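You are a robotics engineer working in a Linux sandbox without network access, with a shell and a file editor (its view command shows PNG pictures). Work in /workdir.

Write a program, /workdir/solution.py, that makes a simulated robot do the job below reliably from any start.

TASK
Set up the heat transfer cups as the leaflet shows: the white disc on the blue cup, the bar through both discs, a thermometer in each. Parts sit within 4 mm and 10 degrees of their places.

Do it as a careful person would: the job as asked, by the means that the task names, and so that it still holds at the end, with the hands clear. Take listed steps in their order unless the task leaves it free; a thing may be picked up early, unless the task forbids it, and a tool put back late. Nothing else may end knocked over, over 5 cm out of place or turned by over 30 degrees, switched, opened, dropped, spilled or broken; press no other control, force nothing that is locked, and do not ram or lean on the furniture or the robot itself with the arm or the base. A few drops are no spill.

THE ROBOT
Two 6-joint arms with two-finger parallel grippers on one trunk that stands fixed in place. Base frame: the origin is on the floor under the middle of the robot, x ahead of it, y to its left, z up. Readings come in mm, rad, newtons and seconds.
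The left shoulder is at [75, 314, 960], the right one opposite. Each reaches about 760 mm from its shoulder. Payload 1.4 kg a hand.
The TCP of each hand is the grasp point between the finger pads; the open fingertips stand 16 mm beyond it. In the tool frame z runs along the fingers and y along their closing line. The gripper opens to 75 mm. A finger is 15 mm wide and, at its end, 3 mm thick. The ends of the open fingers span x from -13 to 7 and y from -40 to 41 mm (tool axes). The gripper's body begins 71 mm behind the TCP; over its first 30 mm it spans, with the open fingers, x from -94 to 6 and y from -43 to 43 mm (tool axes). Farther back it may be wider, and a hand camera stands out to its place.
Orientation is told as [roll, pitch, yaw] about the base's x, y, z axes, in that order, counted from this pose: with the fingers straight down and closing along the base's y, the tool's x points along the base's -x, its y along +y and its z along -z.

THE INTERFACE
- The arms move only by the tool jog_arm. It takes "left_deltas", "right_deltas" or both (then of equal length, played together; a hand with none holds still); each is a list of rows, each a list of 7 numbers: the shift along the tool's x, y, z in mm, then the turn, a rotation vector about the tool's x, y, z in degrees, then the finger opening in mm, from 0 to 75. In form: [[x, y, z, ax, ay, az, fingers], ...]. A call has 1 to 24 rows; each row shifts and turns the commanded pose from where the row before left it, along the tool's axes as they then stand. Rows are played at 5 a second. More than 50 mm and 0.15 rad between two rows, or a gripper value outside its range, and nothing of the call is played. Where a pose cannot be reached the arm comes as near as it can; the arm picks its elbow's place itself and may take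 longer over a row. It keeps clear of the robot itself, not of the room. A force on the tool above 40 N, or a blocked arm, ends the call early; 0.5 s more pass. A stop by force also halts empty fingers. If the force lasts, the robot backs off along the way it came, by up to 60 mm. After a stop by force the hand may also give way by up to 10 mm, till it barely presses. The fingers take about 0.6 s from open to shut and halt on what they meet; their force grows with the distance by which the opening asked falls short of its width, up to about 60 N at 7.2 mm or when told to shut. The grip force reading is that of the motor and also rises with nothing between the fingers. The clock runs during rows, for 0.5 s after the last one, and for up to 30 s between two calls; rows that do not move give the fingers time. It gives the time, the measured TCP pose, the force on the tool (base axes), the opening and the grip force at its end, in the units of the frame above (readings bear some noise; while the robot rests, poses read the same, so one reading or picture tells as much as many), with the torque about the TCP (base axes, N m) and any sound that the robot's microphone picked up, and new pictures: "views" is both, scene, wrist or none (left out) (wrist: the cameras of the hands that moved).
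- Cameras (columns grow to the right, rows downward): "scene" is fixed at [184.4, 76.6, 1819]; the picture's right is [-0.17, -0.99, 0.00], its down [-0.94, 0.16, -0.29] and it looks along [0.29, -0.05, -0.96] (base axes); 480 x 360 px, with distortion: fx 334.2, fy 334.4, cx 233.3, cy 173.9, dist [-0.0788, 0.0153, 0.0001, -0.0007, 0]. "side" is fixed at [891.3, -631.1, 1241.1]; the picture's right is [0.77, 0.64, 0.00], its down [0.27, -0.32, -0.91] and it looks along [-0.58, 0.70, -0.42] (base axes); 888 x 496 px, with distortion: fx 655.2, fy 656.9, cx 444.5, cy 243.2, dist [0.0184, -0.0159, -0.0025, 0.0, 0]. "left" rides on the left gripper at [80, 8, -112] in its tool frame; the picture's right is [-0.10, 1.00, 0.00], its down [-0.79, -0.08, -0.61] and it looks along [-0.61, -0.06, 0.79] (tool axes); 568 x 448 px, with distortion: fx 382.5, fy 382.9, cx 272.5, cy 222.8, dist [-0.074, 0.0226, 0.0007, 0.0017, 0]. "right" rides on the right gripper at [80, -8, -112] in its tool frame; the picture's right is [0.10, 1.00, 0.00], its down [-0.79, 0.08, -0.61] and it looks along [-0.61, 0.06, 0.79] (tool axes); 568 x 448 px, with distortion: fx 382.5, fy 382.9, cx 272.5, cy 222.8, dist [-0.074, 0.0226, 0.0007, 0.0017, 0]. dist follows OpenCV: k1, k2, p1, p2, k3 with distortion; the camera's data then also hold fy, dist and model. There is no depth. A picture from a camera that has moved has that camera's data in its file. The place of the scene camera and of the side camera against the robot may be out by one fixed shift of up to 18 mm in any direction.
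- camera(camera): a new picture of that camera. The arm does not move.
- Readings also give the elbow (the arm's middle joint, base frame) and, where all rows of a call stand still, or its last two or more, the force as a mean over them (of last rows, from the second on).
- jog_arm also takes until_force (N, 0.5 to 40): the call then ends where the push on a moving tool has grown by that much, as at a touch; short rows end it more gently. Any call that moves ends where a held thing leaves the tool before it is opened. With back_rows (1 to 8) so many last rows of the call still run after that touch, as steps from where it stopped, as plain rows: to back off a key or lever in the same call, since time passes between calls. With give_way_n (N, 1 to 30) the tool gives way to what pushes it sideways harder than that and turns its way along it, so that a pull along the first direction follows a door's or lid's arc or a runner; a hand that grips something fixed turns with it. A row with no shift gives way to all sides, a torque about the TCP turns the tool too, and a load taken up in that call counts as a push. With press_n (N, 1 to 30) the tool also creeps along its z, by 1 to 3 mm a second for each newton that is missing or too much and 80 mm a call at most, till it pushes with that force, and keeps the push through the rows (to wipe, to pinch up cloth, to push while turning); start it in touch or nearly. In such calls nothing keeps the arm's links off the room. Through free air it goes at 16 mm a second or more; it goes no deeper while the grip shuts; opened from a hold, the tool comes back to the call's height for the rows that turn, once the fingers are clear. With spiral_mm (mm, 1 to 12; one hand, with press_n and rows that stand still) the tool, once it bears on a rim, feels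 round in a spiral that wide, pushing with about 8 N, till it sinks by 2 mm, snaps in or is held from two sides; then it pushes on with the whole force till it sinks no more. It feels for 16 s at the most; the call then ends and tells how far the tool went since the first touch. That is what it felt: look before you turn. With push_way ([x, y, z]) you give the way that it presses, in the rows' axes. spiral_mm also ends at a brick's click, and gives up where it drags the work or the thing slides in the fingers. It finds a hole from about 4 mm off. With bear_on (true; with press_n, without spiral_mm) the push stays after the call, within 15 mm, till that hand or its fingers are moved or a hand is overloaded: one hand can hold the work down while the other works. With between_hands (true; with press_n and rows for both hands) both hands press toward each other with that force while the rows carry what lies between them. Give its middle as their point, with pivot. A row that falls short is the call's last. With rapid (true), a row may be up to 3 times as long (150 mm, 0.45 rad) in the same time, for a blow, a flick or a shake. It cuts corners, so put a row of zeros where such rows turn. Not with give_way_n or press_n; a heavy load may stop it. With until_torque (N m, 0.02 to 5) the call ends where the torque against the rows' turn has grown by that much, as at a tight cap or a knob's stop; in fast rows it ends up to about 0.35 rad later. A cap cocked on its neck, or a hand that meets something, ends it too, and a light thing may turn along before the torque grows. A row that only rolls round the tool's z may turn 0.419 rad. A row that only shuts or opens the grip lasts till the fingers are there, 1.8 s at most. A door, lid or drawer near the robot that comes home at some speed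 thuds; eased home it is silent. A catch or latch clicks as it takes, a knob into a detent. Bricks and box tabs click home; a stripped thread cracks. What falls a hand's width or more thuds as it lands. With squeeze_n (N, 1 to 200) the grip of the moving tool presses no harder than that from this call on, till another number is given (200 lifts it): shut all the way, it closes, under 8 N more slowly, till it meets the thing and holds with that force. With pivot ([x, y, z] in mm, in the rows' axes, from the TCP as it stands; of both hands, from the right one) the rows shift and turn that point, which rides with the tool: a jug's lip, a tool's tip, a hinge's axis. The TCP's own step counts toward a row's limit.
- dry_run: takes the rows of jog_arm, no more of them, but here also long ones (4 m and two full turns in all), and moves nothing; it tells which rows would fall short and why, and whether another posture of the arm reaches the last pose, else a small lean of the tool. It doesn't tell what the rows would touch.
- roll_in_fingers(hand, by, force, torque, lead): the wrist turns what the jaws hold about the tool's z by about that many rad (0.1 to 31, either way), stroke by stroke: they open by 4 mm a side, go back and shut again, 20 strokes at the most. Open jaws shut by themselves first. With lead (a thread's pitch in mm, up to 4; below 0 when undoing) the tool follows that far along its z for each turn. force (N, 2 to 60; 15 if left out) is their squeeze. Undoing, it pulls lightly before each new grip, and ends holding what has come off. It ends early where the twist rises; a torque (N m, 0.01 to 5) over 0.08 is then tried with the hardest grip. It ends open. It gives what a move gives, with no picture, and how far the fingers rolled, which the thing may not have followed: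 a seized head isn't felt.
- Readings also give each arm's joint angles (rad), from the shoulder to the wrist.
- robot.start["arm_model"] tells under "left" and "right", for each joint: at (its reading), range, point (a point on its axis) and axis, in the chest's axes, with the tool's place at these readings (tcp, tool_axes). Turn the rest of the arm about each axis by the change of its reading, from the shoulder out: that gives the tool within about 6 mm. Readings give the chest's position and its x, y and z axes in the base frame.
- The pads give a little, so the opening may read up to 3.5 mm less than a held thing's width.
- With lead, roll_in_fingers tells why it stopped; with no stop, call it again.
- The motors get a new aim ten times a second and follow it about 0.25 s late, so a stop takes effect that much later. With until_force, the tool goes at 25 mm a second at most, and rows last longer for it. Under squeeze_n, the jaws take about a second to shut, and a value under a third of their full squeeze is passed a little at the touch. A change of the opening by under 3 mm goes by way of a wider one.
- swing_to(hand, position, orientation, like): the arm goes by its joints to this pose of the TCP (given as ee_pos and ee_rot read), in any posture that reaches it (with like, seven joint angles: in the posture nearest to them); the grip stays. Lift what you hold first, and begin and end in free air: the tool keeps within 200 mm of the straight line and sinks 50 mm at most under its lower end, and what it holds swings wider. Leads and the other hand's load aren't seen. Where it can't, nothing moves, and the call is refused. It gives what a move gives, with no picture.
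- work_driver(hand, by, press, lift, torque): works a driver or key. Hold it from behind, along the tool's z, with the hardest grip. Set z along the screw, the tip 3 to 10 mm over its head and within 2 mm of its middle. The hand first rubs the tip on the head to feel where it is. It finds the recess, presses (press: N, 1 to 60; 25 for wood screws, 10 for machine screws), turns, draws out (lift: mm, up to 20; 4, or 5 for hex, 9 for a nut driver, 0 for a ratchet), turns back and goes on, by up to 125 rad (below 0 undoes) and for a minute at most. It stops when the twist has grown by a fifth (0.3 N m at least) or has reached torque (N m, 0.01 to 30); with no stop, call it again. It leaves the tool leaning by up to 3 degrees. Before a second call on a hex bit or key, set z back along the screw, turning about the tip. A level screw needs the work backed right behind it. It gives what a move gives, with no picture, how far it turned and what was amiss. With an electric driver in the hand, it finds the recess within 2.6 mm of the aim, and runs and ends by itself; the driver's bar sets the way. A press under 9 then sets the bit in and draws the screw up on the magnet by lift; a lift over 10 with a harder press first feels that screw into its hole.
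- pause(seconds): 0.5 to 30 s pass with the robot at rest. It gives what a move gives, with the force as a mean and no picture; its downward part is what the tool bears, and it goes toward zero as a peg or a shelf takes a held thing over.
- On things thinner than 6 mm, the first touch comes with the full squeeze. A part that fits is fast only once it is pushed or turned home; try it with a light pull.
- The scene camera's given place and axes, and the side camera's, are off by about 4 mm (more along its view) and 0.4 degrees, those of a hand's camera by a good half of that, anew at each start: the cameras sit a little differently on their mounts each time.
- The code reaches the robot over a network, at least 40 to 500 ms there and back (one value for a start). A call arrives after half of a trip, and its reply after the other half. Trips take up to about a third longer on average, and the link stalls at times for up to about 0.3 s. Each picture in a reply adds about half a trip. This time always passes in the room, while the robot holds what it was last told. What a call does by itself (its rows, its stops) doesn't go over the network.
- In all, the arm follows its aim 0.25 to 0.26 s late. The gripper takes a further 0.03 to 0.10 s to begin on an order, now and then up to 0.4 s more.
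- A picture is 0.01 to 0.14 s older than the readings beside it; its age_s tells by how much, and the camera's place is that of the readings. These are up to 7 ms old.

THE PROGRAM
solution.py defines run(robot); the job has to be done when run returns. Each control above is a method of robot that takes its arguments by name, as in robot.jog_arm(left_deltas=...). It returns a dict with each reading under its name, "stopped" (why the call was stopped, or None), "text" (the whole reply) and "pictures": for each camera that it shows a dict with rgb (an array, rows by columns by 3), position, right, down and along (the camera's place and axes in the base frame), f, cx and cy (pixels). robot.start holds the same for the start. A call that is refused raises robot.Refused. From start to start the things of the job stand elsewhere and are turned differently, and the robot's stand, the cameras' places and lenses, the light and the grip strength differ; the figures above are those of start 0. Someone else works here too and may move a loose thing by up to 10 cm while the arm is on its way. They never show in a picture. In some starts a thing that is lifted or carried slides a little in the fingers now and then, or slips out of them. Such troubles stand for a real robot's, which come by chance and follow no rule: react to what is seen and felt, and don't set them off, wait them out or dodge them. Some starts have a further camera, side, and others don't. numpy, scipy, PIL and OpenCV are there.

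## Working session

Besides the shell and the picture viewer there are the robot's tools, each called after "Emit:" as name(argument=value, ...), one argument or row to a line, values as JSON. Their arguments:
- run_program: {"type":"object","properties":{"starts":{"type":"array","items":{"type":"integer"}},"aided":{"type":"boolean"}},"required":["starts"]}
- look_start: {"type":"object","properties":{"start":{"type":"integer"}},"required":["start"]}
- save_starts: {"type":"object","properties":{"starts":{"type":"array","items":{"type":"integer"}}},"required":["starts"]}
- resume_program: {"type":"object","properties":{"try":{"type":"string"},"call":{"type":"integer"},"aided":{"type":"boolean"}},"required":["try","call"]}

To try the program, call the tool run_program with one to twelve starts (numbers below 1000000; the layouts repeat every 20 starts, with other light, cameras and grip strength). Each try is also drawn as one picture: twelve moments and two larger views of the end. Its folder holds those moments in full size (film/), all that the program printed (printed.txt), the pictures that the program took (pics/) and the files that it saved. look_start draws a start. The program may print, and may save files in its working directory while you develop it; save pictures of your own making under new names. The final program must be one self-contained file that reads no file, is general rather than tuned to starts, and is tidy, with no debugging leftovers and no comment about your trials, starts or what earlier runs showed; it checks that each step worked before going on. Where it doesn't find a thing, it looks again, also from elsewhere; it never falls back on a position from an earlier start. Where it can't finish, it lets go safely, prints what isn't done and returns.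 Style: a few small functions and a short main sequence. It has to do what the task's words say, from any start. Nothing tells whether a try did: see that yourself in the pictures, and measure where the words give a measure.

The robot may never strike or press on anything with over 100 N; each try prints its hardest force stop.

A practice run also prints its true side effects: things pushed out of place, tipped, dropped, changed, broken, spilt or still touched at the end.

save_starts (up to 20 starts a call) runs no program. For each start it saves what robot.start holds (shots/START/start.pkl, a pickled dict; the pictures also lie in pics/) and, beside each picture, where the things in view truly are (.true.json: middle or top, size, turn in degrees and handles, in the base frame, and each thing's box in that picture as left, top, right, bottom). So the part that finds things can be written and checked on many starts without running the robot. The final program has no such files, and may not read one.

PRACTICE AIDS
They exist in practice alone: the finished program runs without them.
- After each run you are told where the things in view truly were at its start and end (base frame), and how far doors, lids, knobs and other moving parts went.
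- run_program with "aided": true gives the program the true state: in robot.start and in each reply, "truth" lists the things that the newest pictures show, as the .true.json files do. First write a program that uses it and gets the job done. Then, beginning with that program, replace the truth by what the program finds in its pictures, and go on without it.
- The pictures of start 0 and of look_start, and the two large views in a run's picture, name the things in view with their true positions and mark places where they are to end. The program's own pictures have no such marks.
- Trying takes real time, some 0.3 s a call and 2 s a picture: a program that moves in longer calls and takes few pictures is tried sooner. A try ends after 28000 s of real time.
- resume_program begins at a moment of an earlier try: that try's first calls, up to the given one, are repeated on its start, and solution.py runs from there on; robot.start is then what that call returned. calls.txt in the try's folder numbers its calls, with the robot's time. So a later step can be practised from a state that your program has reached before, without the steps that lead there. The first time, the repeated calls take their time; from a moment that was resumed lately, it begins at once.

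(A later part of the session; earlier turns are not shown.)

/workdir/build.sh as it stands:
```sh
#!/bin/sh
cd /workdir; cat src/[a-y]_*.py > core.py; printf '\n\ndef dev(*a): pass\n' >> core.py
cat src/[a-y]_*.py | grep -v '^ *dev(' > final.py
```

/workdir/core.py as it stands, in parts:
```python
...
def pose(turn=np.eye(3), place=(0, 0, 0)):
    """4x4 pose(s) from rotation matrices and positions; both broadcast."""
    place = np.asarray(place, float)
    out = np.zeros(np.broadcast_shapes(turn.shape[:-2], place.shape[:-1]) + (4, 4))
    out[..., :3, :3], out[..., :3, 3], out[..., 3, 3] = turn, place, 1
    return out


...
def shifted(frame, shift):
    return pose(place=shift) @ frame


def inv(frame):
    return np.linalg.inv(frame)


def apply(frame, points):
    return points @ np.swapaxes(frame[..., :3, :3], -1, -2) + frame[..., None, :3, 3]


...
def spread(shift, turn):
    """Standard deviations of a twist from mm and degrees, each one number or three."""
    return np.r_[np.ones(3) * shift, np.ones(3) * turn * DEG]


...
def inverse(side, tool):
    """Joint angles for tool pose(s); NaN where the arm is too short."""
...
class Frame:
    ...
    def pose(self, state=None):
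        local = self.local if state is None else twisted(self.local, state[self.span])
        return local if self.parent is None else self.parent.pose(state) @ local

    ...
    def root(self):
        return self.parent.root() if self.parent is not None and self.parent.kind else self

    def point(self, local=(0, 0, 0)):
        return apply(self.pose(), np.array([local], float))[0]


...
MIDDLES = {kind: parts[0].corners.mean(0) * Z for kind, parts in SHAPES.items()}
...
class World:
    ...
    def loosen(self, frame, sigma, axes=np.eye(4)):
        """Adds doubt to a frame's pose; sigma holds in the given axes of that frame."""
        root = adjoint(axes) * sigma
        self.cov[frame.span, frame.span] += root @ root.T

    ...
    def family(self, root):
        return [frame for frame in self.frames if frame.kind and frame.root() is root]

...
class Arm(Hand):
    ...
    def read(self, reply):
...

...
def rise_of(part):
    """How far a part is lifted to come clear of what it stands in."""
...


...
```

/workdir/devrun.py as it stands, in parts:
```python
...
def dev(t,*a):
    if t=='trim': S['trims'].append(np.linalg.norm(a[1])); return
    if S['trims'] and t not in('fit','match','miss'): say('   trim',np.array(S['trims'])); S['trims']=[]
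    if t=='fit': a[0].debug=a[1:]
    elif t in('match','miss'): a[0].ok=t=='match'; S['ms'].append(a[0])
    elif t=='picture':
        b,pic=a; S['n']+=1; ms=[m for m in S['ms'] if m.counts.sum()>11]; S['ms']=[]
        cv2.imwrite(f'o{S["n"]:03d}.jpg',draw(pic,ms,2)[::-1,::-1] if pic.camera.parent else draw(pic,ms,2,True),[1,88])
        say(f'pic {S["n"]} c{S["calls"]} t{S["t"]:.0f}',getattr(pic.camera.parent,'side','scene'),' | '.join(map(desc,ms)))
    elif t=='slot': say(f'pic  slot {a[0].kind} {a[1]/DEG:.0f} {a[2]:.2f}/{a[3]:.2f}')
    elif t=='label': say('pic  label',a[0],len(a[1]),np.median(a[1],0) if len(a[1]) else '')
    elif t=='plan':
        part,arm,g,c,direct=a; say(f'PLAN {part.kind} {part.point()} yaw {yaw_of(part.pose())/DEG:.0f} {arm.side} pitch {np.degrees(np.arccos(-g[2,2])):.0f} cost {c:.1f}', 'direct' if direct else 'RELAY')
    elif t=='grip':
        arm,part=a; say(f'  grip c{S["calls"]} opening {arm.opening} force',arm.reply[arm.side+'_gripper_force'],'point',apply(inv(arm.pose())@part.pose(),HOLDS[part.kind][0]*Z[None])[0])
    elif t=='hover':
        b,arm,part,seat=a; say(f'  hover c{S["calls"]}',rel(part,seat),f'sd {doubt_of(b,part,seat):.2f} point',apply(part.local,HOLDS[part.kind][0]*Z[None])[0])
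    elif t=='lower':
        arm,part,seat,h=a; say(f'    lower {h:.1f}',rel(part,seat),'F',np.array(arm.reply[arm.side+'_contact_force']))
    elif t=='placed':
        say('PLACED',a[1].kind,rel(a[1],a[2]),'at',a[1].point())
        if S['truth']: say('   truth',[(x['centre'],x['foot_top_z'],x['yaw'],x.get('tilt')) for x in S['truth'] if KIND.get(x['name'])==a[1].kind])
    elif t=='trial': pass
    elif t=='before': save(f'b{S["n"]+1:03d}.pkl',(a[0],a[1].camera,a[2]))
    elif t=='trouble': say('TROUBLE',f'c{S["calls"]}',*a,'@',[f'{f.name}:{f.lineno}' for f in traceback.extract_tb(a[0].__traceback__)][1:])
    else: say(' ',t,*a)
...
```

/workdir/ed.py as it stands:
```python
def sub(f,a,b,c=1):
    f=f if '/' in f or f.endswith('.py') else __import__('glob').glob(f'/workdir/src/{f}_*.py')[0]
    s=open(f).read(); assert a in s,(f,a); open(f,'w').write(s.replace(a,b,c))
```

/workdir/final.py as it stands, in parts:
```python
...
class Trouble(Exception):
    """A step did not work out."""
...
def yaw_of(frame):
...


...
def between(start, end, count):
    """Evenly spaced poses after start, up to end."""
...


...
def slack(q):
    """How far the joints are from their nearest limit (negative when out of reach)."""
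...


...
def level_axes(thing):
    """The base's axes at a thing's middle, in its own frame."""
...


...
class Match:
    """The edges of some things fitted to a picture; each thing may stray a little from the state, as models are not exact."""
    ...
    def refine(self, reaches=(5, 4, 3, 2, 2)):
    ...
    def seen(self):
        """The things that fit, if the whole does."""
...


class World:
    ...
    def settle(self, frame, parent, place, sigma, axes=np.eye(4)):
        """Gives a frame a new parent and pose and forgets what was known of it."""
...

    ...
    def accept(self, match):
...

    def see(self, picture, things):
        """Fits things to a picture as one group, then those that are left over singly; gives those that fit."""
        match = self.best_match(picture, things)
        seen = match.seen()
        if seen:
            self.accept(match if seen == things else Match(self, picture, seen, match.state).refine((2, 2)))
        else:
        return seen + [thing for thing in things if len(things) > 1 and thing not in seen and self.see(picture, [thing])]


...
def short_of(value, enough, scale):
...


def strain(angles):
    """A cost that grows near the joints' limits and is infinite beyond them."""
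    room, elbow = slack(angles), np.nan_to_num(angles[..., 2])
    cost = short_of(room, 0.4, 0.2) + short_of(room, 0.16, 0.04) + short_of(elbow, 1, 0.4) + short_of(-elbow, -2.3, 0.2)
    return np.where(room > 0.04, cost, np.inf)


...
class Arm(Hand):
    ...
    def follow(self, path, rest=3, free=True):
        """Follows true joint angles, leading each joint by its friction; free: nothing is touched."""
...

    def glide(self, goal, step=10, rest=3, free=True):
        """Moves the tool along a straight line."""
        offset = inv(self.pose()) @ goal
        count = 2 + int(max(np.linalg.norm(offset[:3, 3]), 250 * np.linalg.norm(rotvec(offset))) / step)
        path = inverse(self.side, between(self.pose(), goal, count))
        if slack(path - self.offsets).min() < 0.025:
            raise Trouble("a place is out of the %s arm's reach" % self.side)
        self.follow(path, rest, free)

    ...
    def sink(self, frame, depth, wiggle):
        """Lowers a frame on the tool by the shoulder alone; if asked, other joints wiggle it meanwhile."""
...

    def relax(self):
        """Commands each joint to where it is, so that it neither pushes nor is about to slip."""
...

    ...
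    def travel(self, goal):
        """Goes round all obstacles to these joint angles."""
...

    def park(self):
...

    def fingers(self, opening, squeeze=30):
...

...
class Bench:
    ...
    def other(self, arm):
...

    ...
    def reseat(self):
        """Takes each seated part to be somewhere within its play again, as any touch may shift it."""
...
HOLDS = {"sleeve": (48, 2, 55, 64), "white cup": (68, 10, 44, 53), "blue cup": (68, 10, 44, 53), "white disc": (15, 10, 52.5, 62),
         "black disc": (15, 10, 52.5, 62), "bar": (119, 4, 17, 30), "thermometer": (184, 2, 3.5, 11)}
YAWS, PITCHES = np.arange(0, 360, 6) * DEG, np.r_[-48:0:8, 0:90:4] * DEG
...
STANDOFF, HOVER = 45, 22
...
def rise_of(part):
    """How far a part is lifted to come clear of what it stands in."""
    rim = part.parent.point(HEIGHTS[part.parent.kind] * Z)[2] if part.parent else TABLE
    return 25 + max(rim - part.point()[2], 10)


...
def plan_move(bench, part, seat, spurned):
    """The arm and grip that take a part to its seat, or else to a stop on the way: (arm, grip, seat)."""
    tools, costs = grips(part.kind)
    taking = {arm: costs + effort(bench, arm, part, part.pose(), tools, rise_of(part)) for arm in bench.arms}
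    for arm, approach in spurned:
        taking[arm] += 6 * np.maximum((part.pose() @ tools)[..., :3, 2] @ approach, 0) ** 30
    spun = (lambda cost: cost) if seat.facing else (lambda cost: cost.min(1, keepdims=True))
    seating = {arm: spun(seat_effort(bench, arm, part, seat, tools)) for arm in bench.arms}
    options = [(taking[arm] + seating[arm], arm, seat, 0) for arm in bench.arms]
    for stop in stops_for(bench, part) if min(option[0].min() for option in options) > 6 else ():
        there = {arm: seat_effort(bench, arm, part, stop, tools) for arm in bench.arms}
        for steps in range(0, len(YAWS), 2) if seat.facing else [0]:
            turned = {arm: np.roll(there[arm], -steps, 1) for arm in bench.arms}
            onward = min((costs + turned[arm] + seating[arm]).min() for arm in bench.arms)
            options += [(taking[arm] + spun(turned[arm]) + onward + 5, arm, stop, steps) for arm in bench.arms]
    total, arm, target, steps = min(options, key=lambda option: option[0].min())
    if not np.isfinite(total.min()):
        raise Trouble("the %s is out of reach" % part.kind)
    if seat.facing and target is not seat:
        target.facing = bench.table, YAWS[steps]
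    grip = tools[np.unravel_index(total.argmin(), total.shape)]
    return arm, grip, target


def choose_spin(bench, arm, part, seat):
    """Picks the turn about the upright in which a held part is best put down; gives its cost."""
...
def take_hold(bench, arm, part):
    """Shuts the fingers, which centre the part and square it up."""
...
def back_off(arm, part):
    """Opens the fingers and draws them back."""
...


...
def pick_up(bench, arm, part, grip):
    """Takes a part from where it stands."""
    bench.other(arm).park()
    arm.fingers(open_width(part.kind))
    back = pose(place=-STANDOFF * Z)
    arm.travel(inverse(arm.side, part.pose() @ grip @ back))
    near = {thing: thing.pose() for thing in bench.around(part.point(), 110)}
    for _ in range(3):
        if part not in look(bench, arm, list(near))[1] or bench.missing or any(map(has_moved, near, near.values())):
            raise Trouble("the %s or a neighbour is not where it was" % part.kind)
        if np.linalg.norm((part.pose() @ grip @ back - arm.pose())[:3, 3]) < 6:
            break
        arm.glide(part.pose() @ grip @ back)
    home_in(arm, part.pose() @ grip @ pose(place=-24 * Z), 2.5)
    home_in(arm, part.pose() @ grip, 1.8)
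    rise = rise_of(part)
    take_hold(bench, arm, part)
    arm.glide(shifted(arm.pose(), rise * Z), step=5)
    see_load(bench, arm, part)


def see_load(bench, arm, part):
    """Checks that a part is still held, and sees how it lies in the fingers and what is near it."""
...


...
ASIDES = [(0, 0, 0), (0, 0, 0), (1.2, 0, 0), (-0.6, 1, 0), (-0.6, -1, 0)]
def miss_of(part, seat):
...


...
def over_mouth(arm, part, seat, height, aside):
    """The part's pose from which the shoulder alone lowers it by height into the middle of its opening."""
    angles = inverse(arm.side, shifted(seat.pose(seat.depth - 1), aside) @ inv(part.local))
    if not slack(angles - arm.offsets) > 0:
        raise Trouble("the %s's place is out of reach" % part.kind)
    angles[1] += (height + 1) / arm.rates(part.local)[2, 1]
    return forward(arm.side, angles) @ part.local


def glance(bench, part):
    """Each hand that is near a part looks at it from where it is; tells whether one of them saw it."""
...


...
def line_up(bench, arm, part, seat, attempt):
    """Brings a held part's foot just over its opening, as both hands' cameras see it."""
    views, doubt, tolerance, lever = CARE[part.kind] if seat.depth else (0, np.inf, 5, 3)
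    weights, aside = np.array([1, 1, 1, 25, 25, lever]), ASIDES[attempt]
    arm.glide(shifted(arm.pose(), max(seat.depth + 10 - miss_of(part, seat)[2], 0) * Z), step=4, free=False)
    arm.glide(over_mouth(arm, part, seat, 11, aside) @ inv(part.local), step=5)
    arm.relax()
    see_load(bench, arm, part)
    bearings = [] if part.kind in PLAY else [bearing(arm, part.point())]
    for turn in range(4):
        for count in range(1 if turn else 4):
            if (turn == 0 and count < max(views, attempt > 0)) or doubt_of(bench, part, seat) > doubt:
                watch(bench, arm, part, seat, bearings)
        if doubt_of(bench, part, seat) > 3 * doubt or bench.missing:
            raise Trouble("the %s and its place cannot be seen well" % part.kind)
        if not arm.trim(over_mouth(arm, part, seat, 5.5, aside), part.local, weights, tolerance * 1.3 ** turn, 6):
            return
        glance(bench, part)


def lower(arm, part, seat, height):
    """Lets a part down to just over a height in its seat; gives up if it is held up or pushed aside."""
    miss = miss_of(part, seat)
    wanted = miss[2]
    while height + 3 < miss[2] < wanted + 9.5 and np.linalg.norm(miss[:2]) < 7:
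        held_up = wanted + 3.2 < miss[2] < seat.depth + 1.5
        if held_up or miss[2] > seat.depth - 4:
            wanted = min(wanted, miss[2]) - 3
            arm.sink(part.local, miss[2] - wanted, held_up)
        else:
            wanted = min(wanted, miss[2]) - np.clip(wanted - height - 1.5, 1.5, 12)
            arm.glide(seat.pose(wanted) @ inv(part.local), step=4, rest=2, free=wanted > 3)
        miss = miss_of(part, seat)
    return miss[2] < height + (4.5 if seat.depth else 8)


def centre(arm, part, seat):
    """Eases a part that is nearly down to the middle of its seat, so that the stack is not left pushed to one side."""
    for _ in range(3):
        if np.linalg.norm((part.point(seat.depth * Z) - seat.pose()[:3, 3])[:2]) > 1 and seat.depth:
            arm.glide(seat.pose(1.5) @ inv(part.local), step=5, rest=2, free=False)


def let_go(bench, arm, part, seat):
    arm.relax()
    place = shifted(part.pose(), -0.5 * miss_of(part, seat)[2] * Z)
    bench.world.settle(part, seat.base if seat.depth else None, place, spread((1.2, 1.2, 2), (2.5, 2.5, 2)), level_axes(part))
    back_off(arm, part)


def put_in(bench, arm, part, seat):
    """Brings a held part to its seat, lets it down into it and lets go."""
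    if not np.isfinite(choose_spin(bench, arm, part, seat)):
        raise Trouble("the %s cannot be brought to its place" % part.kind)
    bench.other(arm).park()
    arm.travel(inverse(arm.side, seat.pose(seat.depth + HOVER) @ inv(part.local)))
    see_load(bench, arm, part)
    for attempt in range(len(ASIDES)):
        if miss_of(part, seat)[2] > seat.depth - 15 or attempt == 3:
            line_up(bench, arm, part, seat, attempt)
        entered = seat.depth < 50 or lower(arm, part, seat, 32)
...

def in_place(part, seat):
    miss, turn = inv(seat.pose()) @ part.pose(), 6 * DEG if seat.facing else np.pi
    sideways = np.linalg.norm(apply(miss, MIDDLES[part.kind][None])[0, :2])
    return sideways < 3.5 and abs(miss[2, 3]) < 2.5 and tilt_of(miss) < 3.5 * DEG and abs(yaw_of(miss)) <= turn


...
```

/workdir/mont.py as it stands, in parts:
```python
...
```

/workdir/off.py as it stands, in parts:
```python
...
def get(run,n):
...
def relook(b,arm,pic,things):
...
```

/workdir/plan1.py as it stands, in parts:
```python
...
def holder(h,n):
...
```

```bash
cd /workdir && grep -B7 -A3 'TROUBLE' runs/016_start6[016]/log.txt runs/016_start70/log.txt -h | cut -c1-200 | grep -v 'lower'
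```

```text
PLACED thermometer xyz [ 0.   1.2 -0.3] rot [ 0.9 -0.6 -0.4] at [543.1  51.2 760.4]
=== STEP 8 after call 401 t 970 real 1092
pic 94 c406 t990 right [0.70 s1] sta 0.96/41 | [0.73 s2] blo 0.93/100,the 0.65/98
PLAN thermometer [ 790.1 -110.2  748.1] yaw -0 right pitch 88 cost 7.7 direct
pic 95 c409 t999 right [0.52 s9] the 0.63/121
pic 96 c411 t1002 right [0.52 s1] the 0.59/118
  grip c415 opening 5.9 force 36.2 point [-7.1  0.2  4. ]
TROUBLE c415 a place is out of the right arm's reach @ ['pick_up:1474', 'glide:1030']
pic 97 c420 t1025 right [0.46 s1] the 0.52/125
pic 98 c424 t1032 right [0.48 s0] the 0.54/128
pic 99 c427 t1044 left [0.70 s8] hol 0.81/220,whi 0.49/39,bli 0.73/82,sle 0.62/66,sle 0.74/88,bar 0.66/66 | [0.72 s1] the 0.83/103
--
pic 11 c53 t149 left [0.77 s3] hol 0.78/166,sle 0.82/222
PLACED sleeve xyz [ 1.   0.1 -0.6] rot [0.2 0.2 0.6] at [536.4  81.8 749.4]
=== STEP 1 after call 53 t 149 real 145
pic 12 c56 t159 left [0.72 s4] sle 0.79/207 | [0.70 s0] whc 0.82/94
PLAN sleeve [380.5 467.7 739.9] yaw -0 left pitch 16 cost 0.0 direct
pic 13 c59 t168 left [0.67 s4] sle 0.72/267
  grip c64 opening 0.0 force 27.8 point [-1.7 -0.8  3.6]
TROUBLE c66 the fingers missed the sleeve @ ['pick_up:1473', 'take_hold:1433']
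  slid sleeve 0.08 0.6 [ 86.8 -29.6   0.    0.   -0.   -0.1]
pic 14 c68 t190 left [0.60 s22] sle 0.75/170
PLAN sleeve [467.3 438.1 739.9] yaw -0 left pitch 28 cost 0.4 direct
--
pic  slot white disc 30 0.99/0.65
pic 38 c193 t485 right [0.63 s0] whi 0.71/122 | [0.84 s0] whi 0.94/121
PLAN white disc [ 732.8 -260.3  740. ] yaw 30 right pitch 48 cost 5.7 direct
pic  slot white disc 0 0.87/0.54
pic 39 c196 t494 right [0.69 s1] whi 0.75/195 | [0.72 s0] whi 0.76/241
  grip c200 opening 56.6 force 30.3 point [-2.3 -1.5 10.7]
pic 40 c202 t506 right [0.50 s6] whi 0.56/199
TROUBLE c203 the right arm stopped: out of reach @ ['deliver:1631', 'put_in:1588', 'travel:1073', 'follow:1019', 'play:1009']
pic 41 c206 t518 right [0.73 s11] hol 0.82/183,blc 0.65/96,sle 0.78/164,sle 0.82/119,whc 0.67/40 | [0.42 s0] whi 0.45/196
pic 42 c210 t526 right [0.64 s16] hol 0.83/172,sle 0.50/168,sle 0.85/86,whc 0.67/46 | NO[0.24 s16] blc 0.40/44 | NO[0.25 s23] whi 0.37/207
  slid white disc 0.49 0.68 [ 3.4 -3.9 -1.8  3.5  3.8  0.5]
--
PLACED thermometer xyz [0.4 0.4 0.3] rot [ 0.2 -0.8 -0.4] at [393.1  22.8 759.9]
=== STEP 8 after call 405 t 1018 real 1079
  slid block 0.69 0.8 [ 1.9  5.6  0.1 -0.  -0.  -0.1]
pic 91 c409 t1037 right [0.78 s7] sta 0.91/126 | [0.80 s4] blo 0.94/58,the 0.86/106
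PLAN thermometer [ 515.7 -255.9  747.7] yaw -0 right pitch 28 cost 0.2 direct
pic 92 c412 t1046 right [0.69 s0] the 0.78/121
  grip c417 opening 11.5 force 27.5 point [-3.7 -0.1  2.1]
TROUBLE c419 the fingers missed the thermometer @ ['pick_up:1473', 'take_hold:1433']
pic 93 c421 t1067 right [0.80 s3] sta 0.90/126 | [0.80 s3] blo 0.94/62,the 0.85/108
PLAN thermometer [ 515.8 -255.5  747.7] yaw 0 right pitch 36 cost 0.6 direct
pic 94 c424 t1076 right [0.64 s0] the 0.73/110
--
pic  slot black disc 0 1.00/0.66
pic 54 c253 t653 right [0.78 s1] hol 0.84/233,sle 0.70/17 | [0.71 s0] sta 0.81/108 | NO[0.27 s0] bar 0.51/17 | [0.84 s2] bli 0.93/147 | [0.85 s0] bli 0.93/147
PLAN black disc [ 401.2 -117.9  740. ] yaw -120 right pitch 16 cost 0.0 direct
  missing black disc
pic 55 c256 t664 right NO[0.03 s0] bli 0.04/171
TROUBLE c256 the black disc or a neighbour is not where it was @ ['pick_up:1466']
pic 56 c259 t676 scene [0.43 s0] bli 0.58/43
  slid black disc 0.54 0.63 [-0.5 -0.7  0.1 -0.  -0.  22.5]
pic  slot black disc 210 1.00/0.68
--
pic 93 c404 t1062 left [0.68 s13] hol 0.83/98,whi 0.73/122,bli 0.73/119,sle 0.72/98,sle 0.74/103,whc 0.54/31,bar 0.58/104 | NO[0.20 s0] blc 0.46/12 | [0.59 s3] the 0.69/100
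pic 94 c406 t1069 left [0.66 s4] hol 0.77/92,whi 0.76/73,bli 0.77/93,sle 0.70/74,sle 0.54/45,bar 0.54/86 | [0.58 s1] the 0.66/110
   trim [3.  2.9 1.9 2.  5.  2. ]
pic 95 c413 t1082 left [0.68 s4] hol 0.78/93,whi 0.76/73,bli 0.78/93,sle 0.70/74,sle 0.60/51,bar 0.56/86 | [0.55 s3] the 0.64/110
pic 96 c414 t1085 right [0.71 s1] the 0.82/102
  slid thermometer 0.36 0.53 [-0.9  1.9 -0.7  0.6 -0.1 -0.6]
pic 97 c416 t1092 left [0.69 s9] hol 0.79/115,whi 0.76/122,bli 0.70/114,sle 0.73/97,sle 0.72/104,whc 0.52/28,bar 0.69/96 | NO[0.19 s0] blc 0.44/12 | [0.53 s0] the 0.61/100
TROUBLE c416 the thermometer and its place cannot be seen well @ ['deliver:1631', 'put_in:1592', 'line_up:1545']
pic 98 c421 t1108 right [0.72 s3] the 0.84/102
pic 99 c425 t1114 right [0.72 s0] the 0.83/103
pic 100 c428 t1125 left [0.67 s3] hol 0.77/100,whi 0.77/75,bli 0.78/94,sle 0.70/74,sle 0.63/64,bar 0.52/88 | [0.55 s1] the 0.62/112
```

```bash
cd /workdir && export OMP_NUM_THREADS=1 OPENBLAS_NUM_THREADS=1; cat > t16.py <<'EOF'
from off import *
np.set_printoptions(precision=2,suppress=True,linewidth=170)
b,arm,pic,things=get('016_start60',96); p=b.things[-1] if b.things[-1] in b.seats and b.seats[b.things[-1]] in b.racks else b.things[-2]
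g=arm.pose()@pose(place=45*Z); print(arm.offsets, rise_of(p))
for h in (0,20,40,62): print(inverse('right',shifted(g,h*Z))-arm.offsets)
b,arm,pic,things=get('016_start61',40); print(arm.joints, arm.lags)
EOF
python t16.py; grep -n -A3 '^ *20[23]' runs/016_start61/calls.txt | cut -c1-200 | head; grep -m2 -A1 'truth' runs/015_start40/log.txt | cut -c1-200
```

```text
[-0.   -0.03  0.04 -0.02  0.   -0.01] 61.86652750780138
[ 0.27  1.39  0.47 -0.19 -0.06  0.  ]
[ 0.27  1.38  0.41 -0.12 -0.06  0.  ]
[ 0.27  1.42  0.26 -0.   -0.06  0.  ]
[ 0.27   nan   nan   nan -0.06  0.  ]
[ 0.12  1.35  0.59  0.37 -0.29  0.32] [[-0.01 -0.02 -0.02 -0.01 -0.01 -0.01]
 [ 0.    0.02  0.01  0.02  0.01  0.01]]
202:202 506.4 s jog_arm
203:203 512.1 s jog_arm
204-204 513.0 s jog_arm
205-205 516.6 s jog_arm
206-206 517.5 s jog_arm
   truth [([540.0, 63.0, 780.0], [750.0, 810.0], -38.0, 0), ([418.0, 307.0, 770.0], [740.0, 800.0], -140.0, 0)]
=== STEP 1 after call 140 t 313 real 264
--
   truth [([540.0, 63.0, 780.0], [750.0, 810.0], -38.0, 0), ([462.0, 142.0, 780.0], [750.0, 810.0], -161.0, 0)]
=== STEP 2 after call 172 t 385 real 317
```

```bash
cd /workdir && export OMP_NUM_THREADS=1 OPENBLAS_NUM_THREADS=1; cat > t17.py <<'EOF'
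from off import *
import re,sys
np.set_printoptions(precision=1,suppress=True,linewidth=170)
for st in sys.argv[2:]:
    run=f'{sys.argv[1]}_start{st}'; L=open(f'runs/{run}/log.txt').read().split('\n'); print('##',st); ev=''
    for l in L:
        if l.startswith('PLAN'): ev+=' '+l[:18]+(' L' if ' left ' in l else ' R')
        if l.startswith('  hover'): ev+=' hover'
        if l.startswith('PLACED'): ev+=' placed'
        m=re.match(r'pic (\d+) c\d+ t\d+ (left|right) .*hol .*sle .*',l)
        if m and 'hover' in ev:
            b,arm,pic,things=get(run,int(m[1]))
            for t in b.seats:
                if t.root() is b.holder: b.world.loosen(t,spread((1,1,0),(.5,.5,0)))
            ms=relook(b,arm,pic,[b.holder]); H=b.holder.pose(); out=''
            for t in b.world.family(b.holder)[1:]:
                if t.kind=='thermometer' or 'cup' in t.kind or not any(t in m.things and m.counts[m.things.index(t)]>50 for m in ms if m.ok): continue
                p=apply(inv(H),t.point(MIDDLES[t.kind])[None])[0]; s=np.sign(p[0])*(t.kind!='bar'); d=H[:2,:2]@(p[:2]-(55*s,0))
                out+=f' {t.kind[:3]}{"-0+"[int(s)+1]}{d}'
            print(m[1],m[2][0],ev.strip()[:40],'|',out); ev=''
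EOF
python t17.py 016 62 64
```

```text
## 62
10 l PLAN sleeve [381.5 L hover |  sle+[ 0.3 -0.9]
17 l placed PLAN sleeve [312.7 L hover |  sle-[-0.6  0.4] sle+[-0.4 -0.8]
36 r placed PLAN blue cup [ 59 R hover hover |  sle-[-0.9  0.6] sle+[ 0.2 -1. ]
42 l placed PLAN white cup [46 L hover |  sle-[-1.8  1.2] sle+[ 0.5 -0.7]
43 l hover |  sle-[-1.1  0.5] sle+[ 0.5 -0.6]
54 r placed PLAN white disc [  R hover hover  | 
65 l PLAN white disc [3 L hover |  whi+[0.2 0. ] sle+[ 0.8 -0.4]
77 l placed PLAN black disc [5 L hover |  whi+[2.1 0.4] bla-[-0.5 -0.6] sle-[-0.5 -0. ] sle+[ 1.5 -0.1]
89 l placed PLAN bar [ 562.3 - L hover |  whi+[1.2 1.4] bla-[0.9 2.3] sle+[-0.1  0.9]
91 l hover |  whi+[-0.1  1.6] bla-[0.4 1.3] sle+[-0.2  0.8] bar0[0.2 2.4]
112 r placed PLAN thermometer [ L hover |  whi+[-2.6 -0.2] bla-[-2.1  0.7] sle-[-1.6  0. ] sle+[-1.6 -0.2] bar0[-2.2  0. ]
114 r hover |  whi+[-0.9  0.1] bla-[-1.6  1.3] sle-[-0.8  0.1] sle+[-1.2 -0. ] bar0[-1.5  0.4]
128 l placed PLAN thermometer [ R hover |  whi+[-1.8 -1. ] bla-[-1.9 -0.6] sle-[-0.8 -0.2] bar0[-1.5 -2.5]
130 l hover |  whi+[-1.7 -0.9] bla-[-1.8 -0.5] sle-[-0.8  0. ] bar0[-1.4 -1.4]
## 64
11 l PLAN sleeve [495.  L hover |  sle-[ 0.5 -0.1]
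18 l placed PLAN sleeve [582.7 L hover |  sle+[ 0.5 -0.4] sle-[0.1 1.1]
26 r placed PLAN white cup [25 R hover |  sle-[-0.7 -0.3]
27 r hover |  sle-[ 0.  -0.6]
34 r placed PLAN blue cup [ 43 R hover |  sle+[ 0.9 -0. ]
35 r hover |  sle+[ 0.3 -0.3] sle-[-0.  -0.7]
46 l placed PLAN black disc [4 L hover |  bla-[-1.6 -1.8] sle+[-0.3 -0.7] sle-[-0.9 -0.6]
57 l placed PLAN white disc [  R hover |  whi+[-0.8  0.8] bla-[-1.5 -1.9] sle+[-0.4 -0.4] sle-[-1.1 -0.3]
71 l placed PLAN bar [ 580.5 - R hover |  whi+[-2.9 -2.8] bla-[-1.6 -3.7] sle+[-0.8 -1.1] sle-[-0.3 -1.2]
73 l hover |  whi+[-0.7 -1.7] bla-[ 0.2 -1.8] sle+[0.2 0.1] sle-[0.1 0.3] bar0[ 0.9 -1.2]
88 l placed PLAN thermometer [ R hover |  whi+[-1.4 -2.1] bla-[-0.8 -2.6] sle+[-0.6 -0.5] sle-[-0.5 -0.7] bar0[-0.1 -2.8]
90 l hover |  whi+[-1.5 -2. ] bla-[-0.9 -2.6] sle+[-0.5 -0.2] sle-[-0.6 -0.5] bar0[ 0.1 -2.1]
103 l placed PLAN thermometer [ R hover |  whi+[-1.7 -1.5] bla-[-0.6 -2.6] sle+[-0.5 -0.3] bar0[-0.1 -2.6]
105 l hover |  whi+[-1.  -1.3] bla-[-0.8 -2.8] sle+[-0.5 -0.1] bar0[-0.4 -2. ]
```

```bash
cd /workdir && export OMP_NUM_THREADS=1 OPENBLAS_NUM_THREADS=1; cat > /tmp/e3.py <<'EOF'
from ed import sub
import re
s=open('src/k_hands.py').read()
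a=s.index('def lower('); b=s.index('def in_place(')
s=s[:a]+'''def lower(arm, part, seat, height):
    """Lets a part down to just over a height in its seat, into the mouth by the shoulder alone; tells whether it got there."""
    miss = miss_of(part, seat)
    wanted = miss[2]
    while height + 3 < miss[2] < wanted + 9.5:
        astray, sunk = np.linalg.norm(miss[:2]), seat.depth - miss[2]
        if astray > (15 if sunk > 4 else 7):
            break
        held_up = sunk > -1.5 and miss[2] > wanted + (6 if sunk > 4 else 3.2)
        if held_up or sunk < 4:
            wanted = min(wanted, miss[2]) - 3
            arm.sink(part.local, miss[2] - wanted, held_up)
        else:
            wanted = min(wanted, miss[2]) - np.clip(min(wanted - height - 1.5, sunk, 20 - 6 * astray), 1.5, 12)
            arm.glide(seat.pose(wanted) @ inv(part.local), step=4, rest=2, free=wanted > 3)
        miss = miss_of(part, seat)
        dev("lower", arm, part, seat, wanted)
    return miss[2] < height + (4.5 if seat.depth else 8)


def let_go(bench, arm, part, seat):
    """Eases a part to the middle of its seat, so that nothing is left pushed aside, and opens the fingers."""
    for _ in range(2):
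        if seat.depth and np.linalg.norm(miss_of(part, seat)[:2]) > 1.2:
            arm.glide(seat.pose(max(miss_of(part, seat)[2], 1.5)) @ inv(part.local), step=5, rest=2, free=False)
            dev("lower", arm, part, seat, 1.5)
    arm.relax()
    height = max(miss_of(part, seat)[2], 0)
    bench.world.settle(part, seat.base if seat.depth else None, shifted(part.pose(), -0.8 * height * Z),
                       spread((1.2, 1.2, 1.5 + height / 3), (2.5, 2.5, 2)), level_axes(part))
    back_off(arm, part)


def put_in(bench, arm, part, seat):
    """Brings a held part to its seat, lets it down into it and lets go; what is well in is never pulled out again."""
    if not np.isfinite(choose_spin(bench, arm, part, seat)):
        raise Trouble("the %s cannot be brought to its place" % part.kind)
    bench.other(arm).park()
    arm.travel(inverse(arm.side, seat.pose(seat.depth + HOVER) @ inv(part.local)))
    see_load(bench, arm, part)
    for attempt in range(len(ASIDES)):
        line_up(bench, arm, part, seat, attempt)
        if not seat.facing and part.kind != "bar":
            seat.spin += yaw_of(inv(seat.pose()) @ part.pose())
        dev("hover", bench, arm, part, seat)
        if seat.depth > 50 and lower(arm, part, seat, 32):
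            glance(bench, part)
            bench.reseat()
            dev("hover", bench, arm, part, seat)
        if lower(arm, part, seat, 0) or miss_of(part, seat)[2] < seat.depth - 15:
            return let_go(bench, arm, part, seat)
        arm.relax()
        bench.reseat()
    arm.glide(shifted(arm.pose(), (seat.depth + HOVER - miss_of(part, seat)[2]) * Z), step=4, free=False)
    raise Trouble("the %s does not go in" % part.kind)


'''+s[b:]
open('src/k_hands.py','w').write(s)
sub('k','seat.pose(seat.depth - 1), aside)','seat.pose(seat.depth - 1.5), aside)')
sub('k','angles[1] += (height + 1) /','angles[1] += (height + 1.5) /')
sub('k','range(1 if turn else 4)','range(2 if turn else 4)')
sub('j','"thermometer": (184,','"thermometer": (187,')
sub('g','short_of(elbow, 1, 0.4) +','short_of(elbow, 1, 0.4) + short_of(elbow, 0.65, 0.08) +')
sub('h','''    def glide(''','''    def reaches(self, tools):
        return slack(inverse(self.side, tools) - self.offsets) > 0.025

    def glide(''')
sub('h','''        path = inverse(self.side, between(self.pose(), goal, count))
        if slack(path - self.offsets).min() < 0.025:
            raise Trouble("a place is out of the %s arm's reach" % self.side)
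        self.follow(path, rest, free)''','''        tools = between(self.pose(), goal, count)
        if not self.reaches(tools).all():
            raise Trouble("a place is out of the %s arm's reach" % self.side)
        self.follow(inverse(self.side, tools), rest, free)''')
sub('k','''    rise = rise_of(part)
    take_hold(bench, arm, part)
    arm.glide(shifted(arm.pose(), rise * Z), step=5)
''','''    lifts = shifted(arm.pose(), np.outer(rise_of(part) + np.arange(15, -4, -3), Z))
    if not arm.reaches(lifts).any():
        back_off(arm, part)
        raise Trouble("the %s cannot be lifted clear" % part.kind)
    take_hold(bench, arm, part)
    arm.glide(lifts[arm.reaches(lifts).argmax()], step=5)
''')
sub('j','return 25 + max(rim','return 12 + max(rim')
sub('j','part.pose(), tools, rise_of(part))','part.pose(), tools, rise_of(part) + 5)')
sub('e','''        seen = match.seen()
        if seen:
            self.accept(match if seen == things else Match(self, picture, seen, match.state).refine((2, 2)))
        else:
            dev("miss", match)
''','''        seen = match.seen()
        dev("miss" if not seen else "hit", match)
        if seen:
            self.accept(match if seen == things else Match(self, picture, seen, match.state).refine((2, 2)))
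''')
s=open('devrun.py').read().replace("    if t=='trim':","    if t=='hit': return\n    if t=='trim':"); open('devrun.py','w').write(s)
EOF
PYTHONPATH=. python /tmp/e3.py; ./build.sh; python -c "import ast;ast.parse(open('final.py').read())"; ls runs/015_start50/ | tr '\n' ' ' | cut -c1-600; grep -n -m12 -A12 'left the tool' runs/015_start50/log.txt | cut -c1-160
```

```text
b002.pkl b003.pkl b004.pkl b005.pkl b006.pkl b008.pkl b010.pkl b012.pkl b014.pkl b016.pkl b018.pkl b020.pkl b022.pkl b024.pkl b026.pkl b029.pkl b031.pkl b033.pkl b035.pkl b037.pkl b039.pkl b041.pkl b043.pkl b045.pkl b047.pkl b050.pkl b052.pkl b054.pkl b056.pkl b058.pkl b060.pkl b062.pkl b064.pkl b066.pkl b068.pkl b071.pkl b073.pkl b075.pkl b077.pkl b079.pkl b081.pkl b083.pkl b085.pkl b087.pkl b089.pkl b092.pkl b094.pkl b096.pkl b098.pkl b100.pkl b102.pkl b104.pkl b106.pkl b108.pkl b110.pkl b113.pkl b115.pkl b117.pkl b119.pkl b121.pkl b123.pkl b125.pkl b127.pkl b129.pkl b131.pkl b134.pkl b136.p
14:  TEXT 26 stopped in row 9 (right hand): the held thing left the tool; the commanded pose is now the measured one ['stopped in row 9 (right hand): the held t
15:TROUBLE c26 the right arm stopped: stopped in row 9 (right hand): the held thing left the tool; the commanded pose is now the measured one @ ['deliver:1545',
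16-pic 7 c30 t100 scene 
17-pic 8 c33 t111 left [0.86 s1] hol 0.94/182 | [0.74 s3] sle 0.84/130 | [0.71 s1] whc 0.82/98
18-pic 9 c33 t111 left 
19-pic  slot white disc 0 1.00/0.64
20-pic 10 c38 t131 right [0.60 s0] sta 0.91/29 | [0.70 s5] blo 0.88/106,the 0.66/75,the 0.65/48 | [0.81 s2] whi 0.93/105 | [0.81 s0] whi 0.93/105
21-pic 11 c38 t131 right 
22-pic 12 c43 t154 left [0.82 s6] hol 0.92/154
23-pic 13 c43 t154 left 
24-pic  slot black disc 252 0.92/0.66
25-pic 14 c46 t166 left [0.78 s1] hol 0.88/124 | [0.57 s1] bar 0.66/99 | NO[0.33 s0] sta 0.45/42 | [0.41 s3] bli 0.48/119 | [0.64 s1] bli 0.72/120 | [0.53 s14] 
26-pic 15 c46 t166 left 
27-pic 16 c49 t181 left [0.78 s2] sle 0.92/92
```

```bash
cd /workdir && ls runs/015_start50/pics | head -14 | tr '\n' ' '; python mont.py 2 0.62 runs/015_start50/o007.jpg runs/015_start50/o020.jpg runs/016_start67/o128.jpg runs/016_start67/o121.jpg
```

```text
000_left.json 000_left.png 000_right.json 000_right.png 000_scene.json 000_scene.png 000_side.json 000_side.png 005_scene.json 005_scene.png 010_left.json 010_left.png 020_right.json 020_right.png 
```

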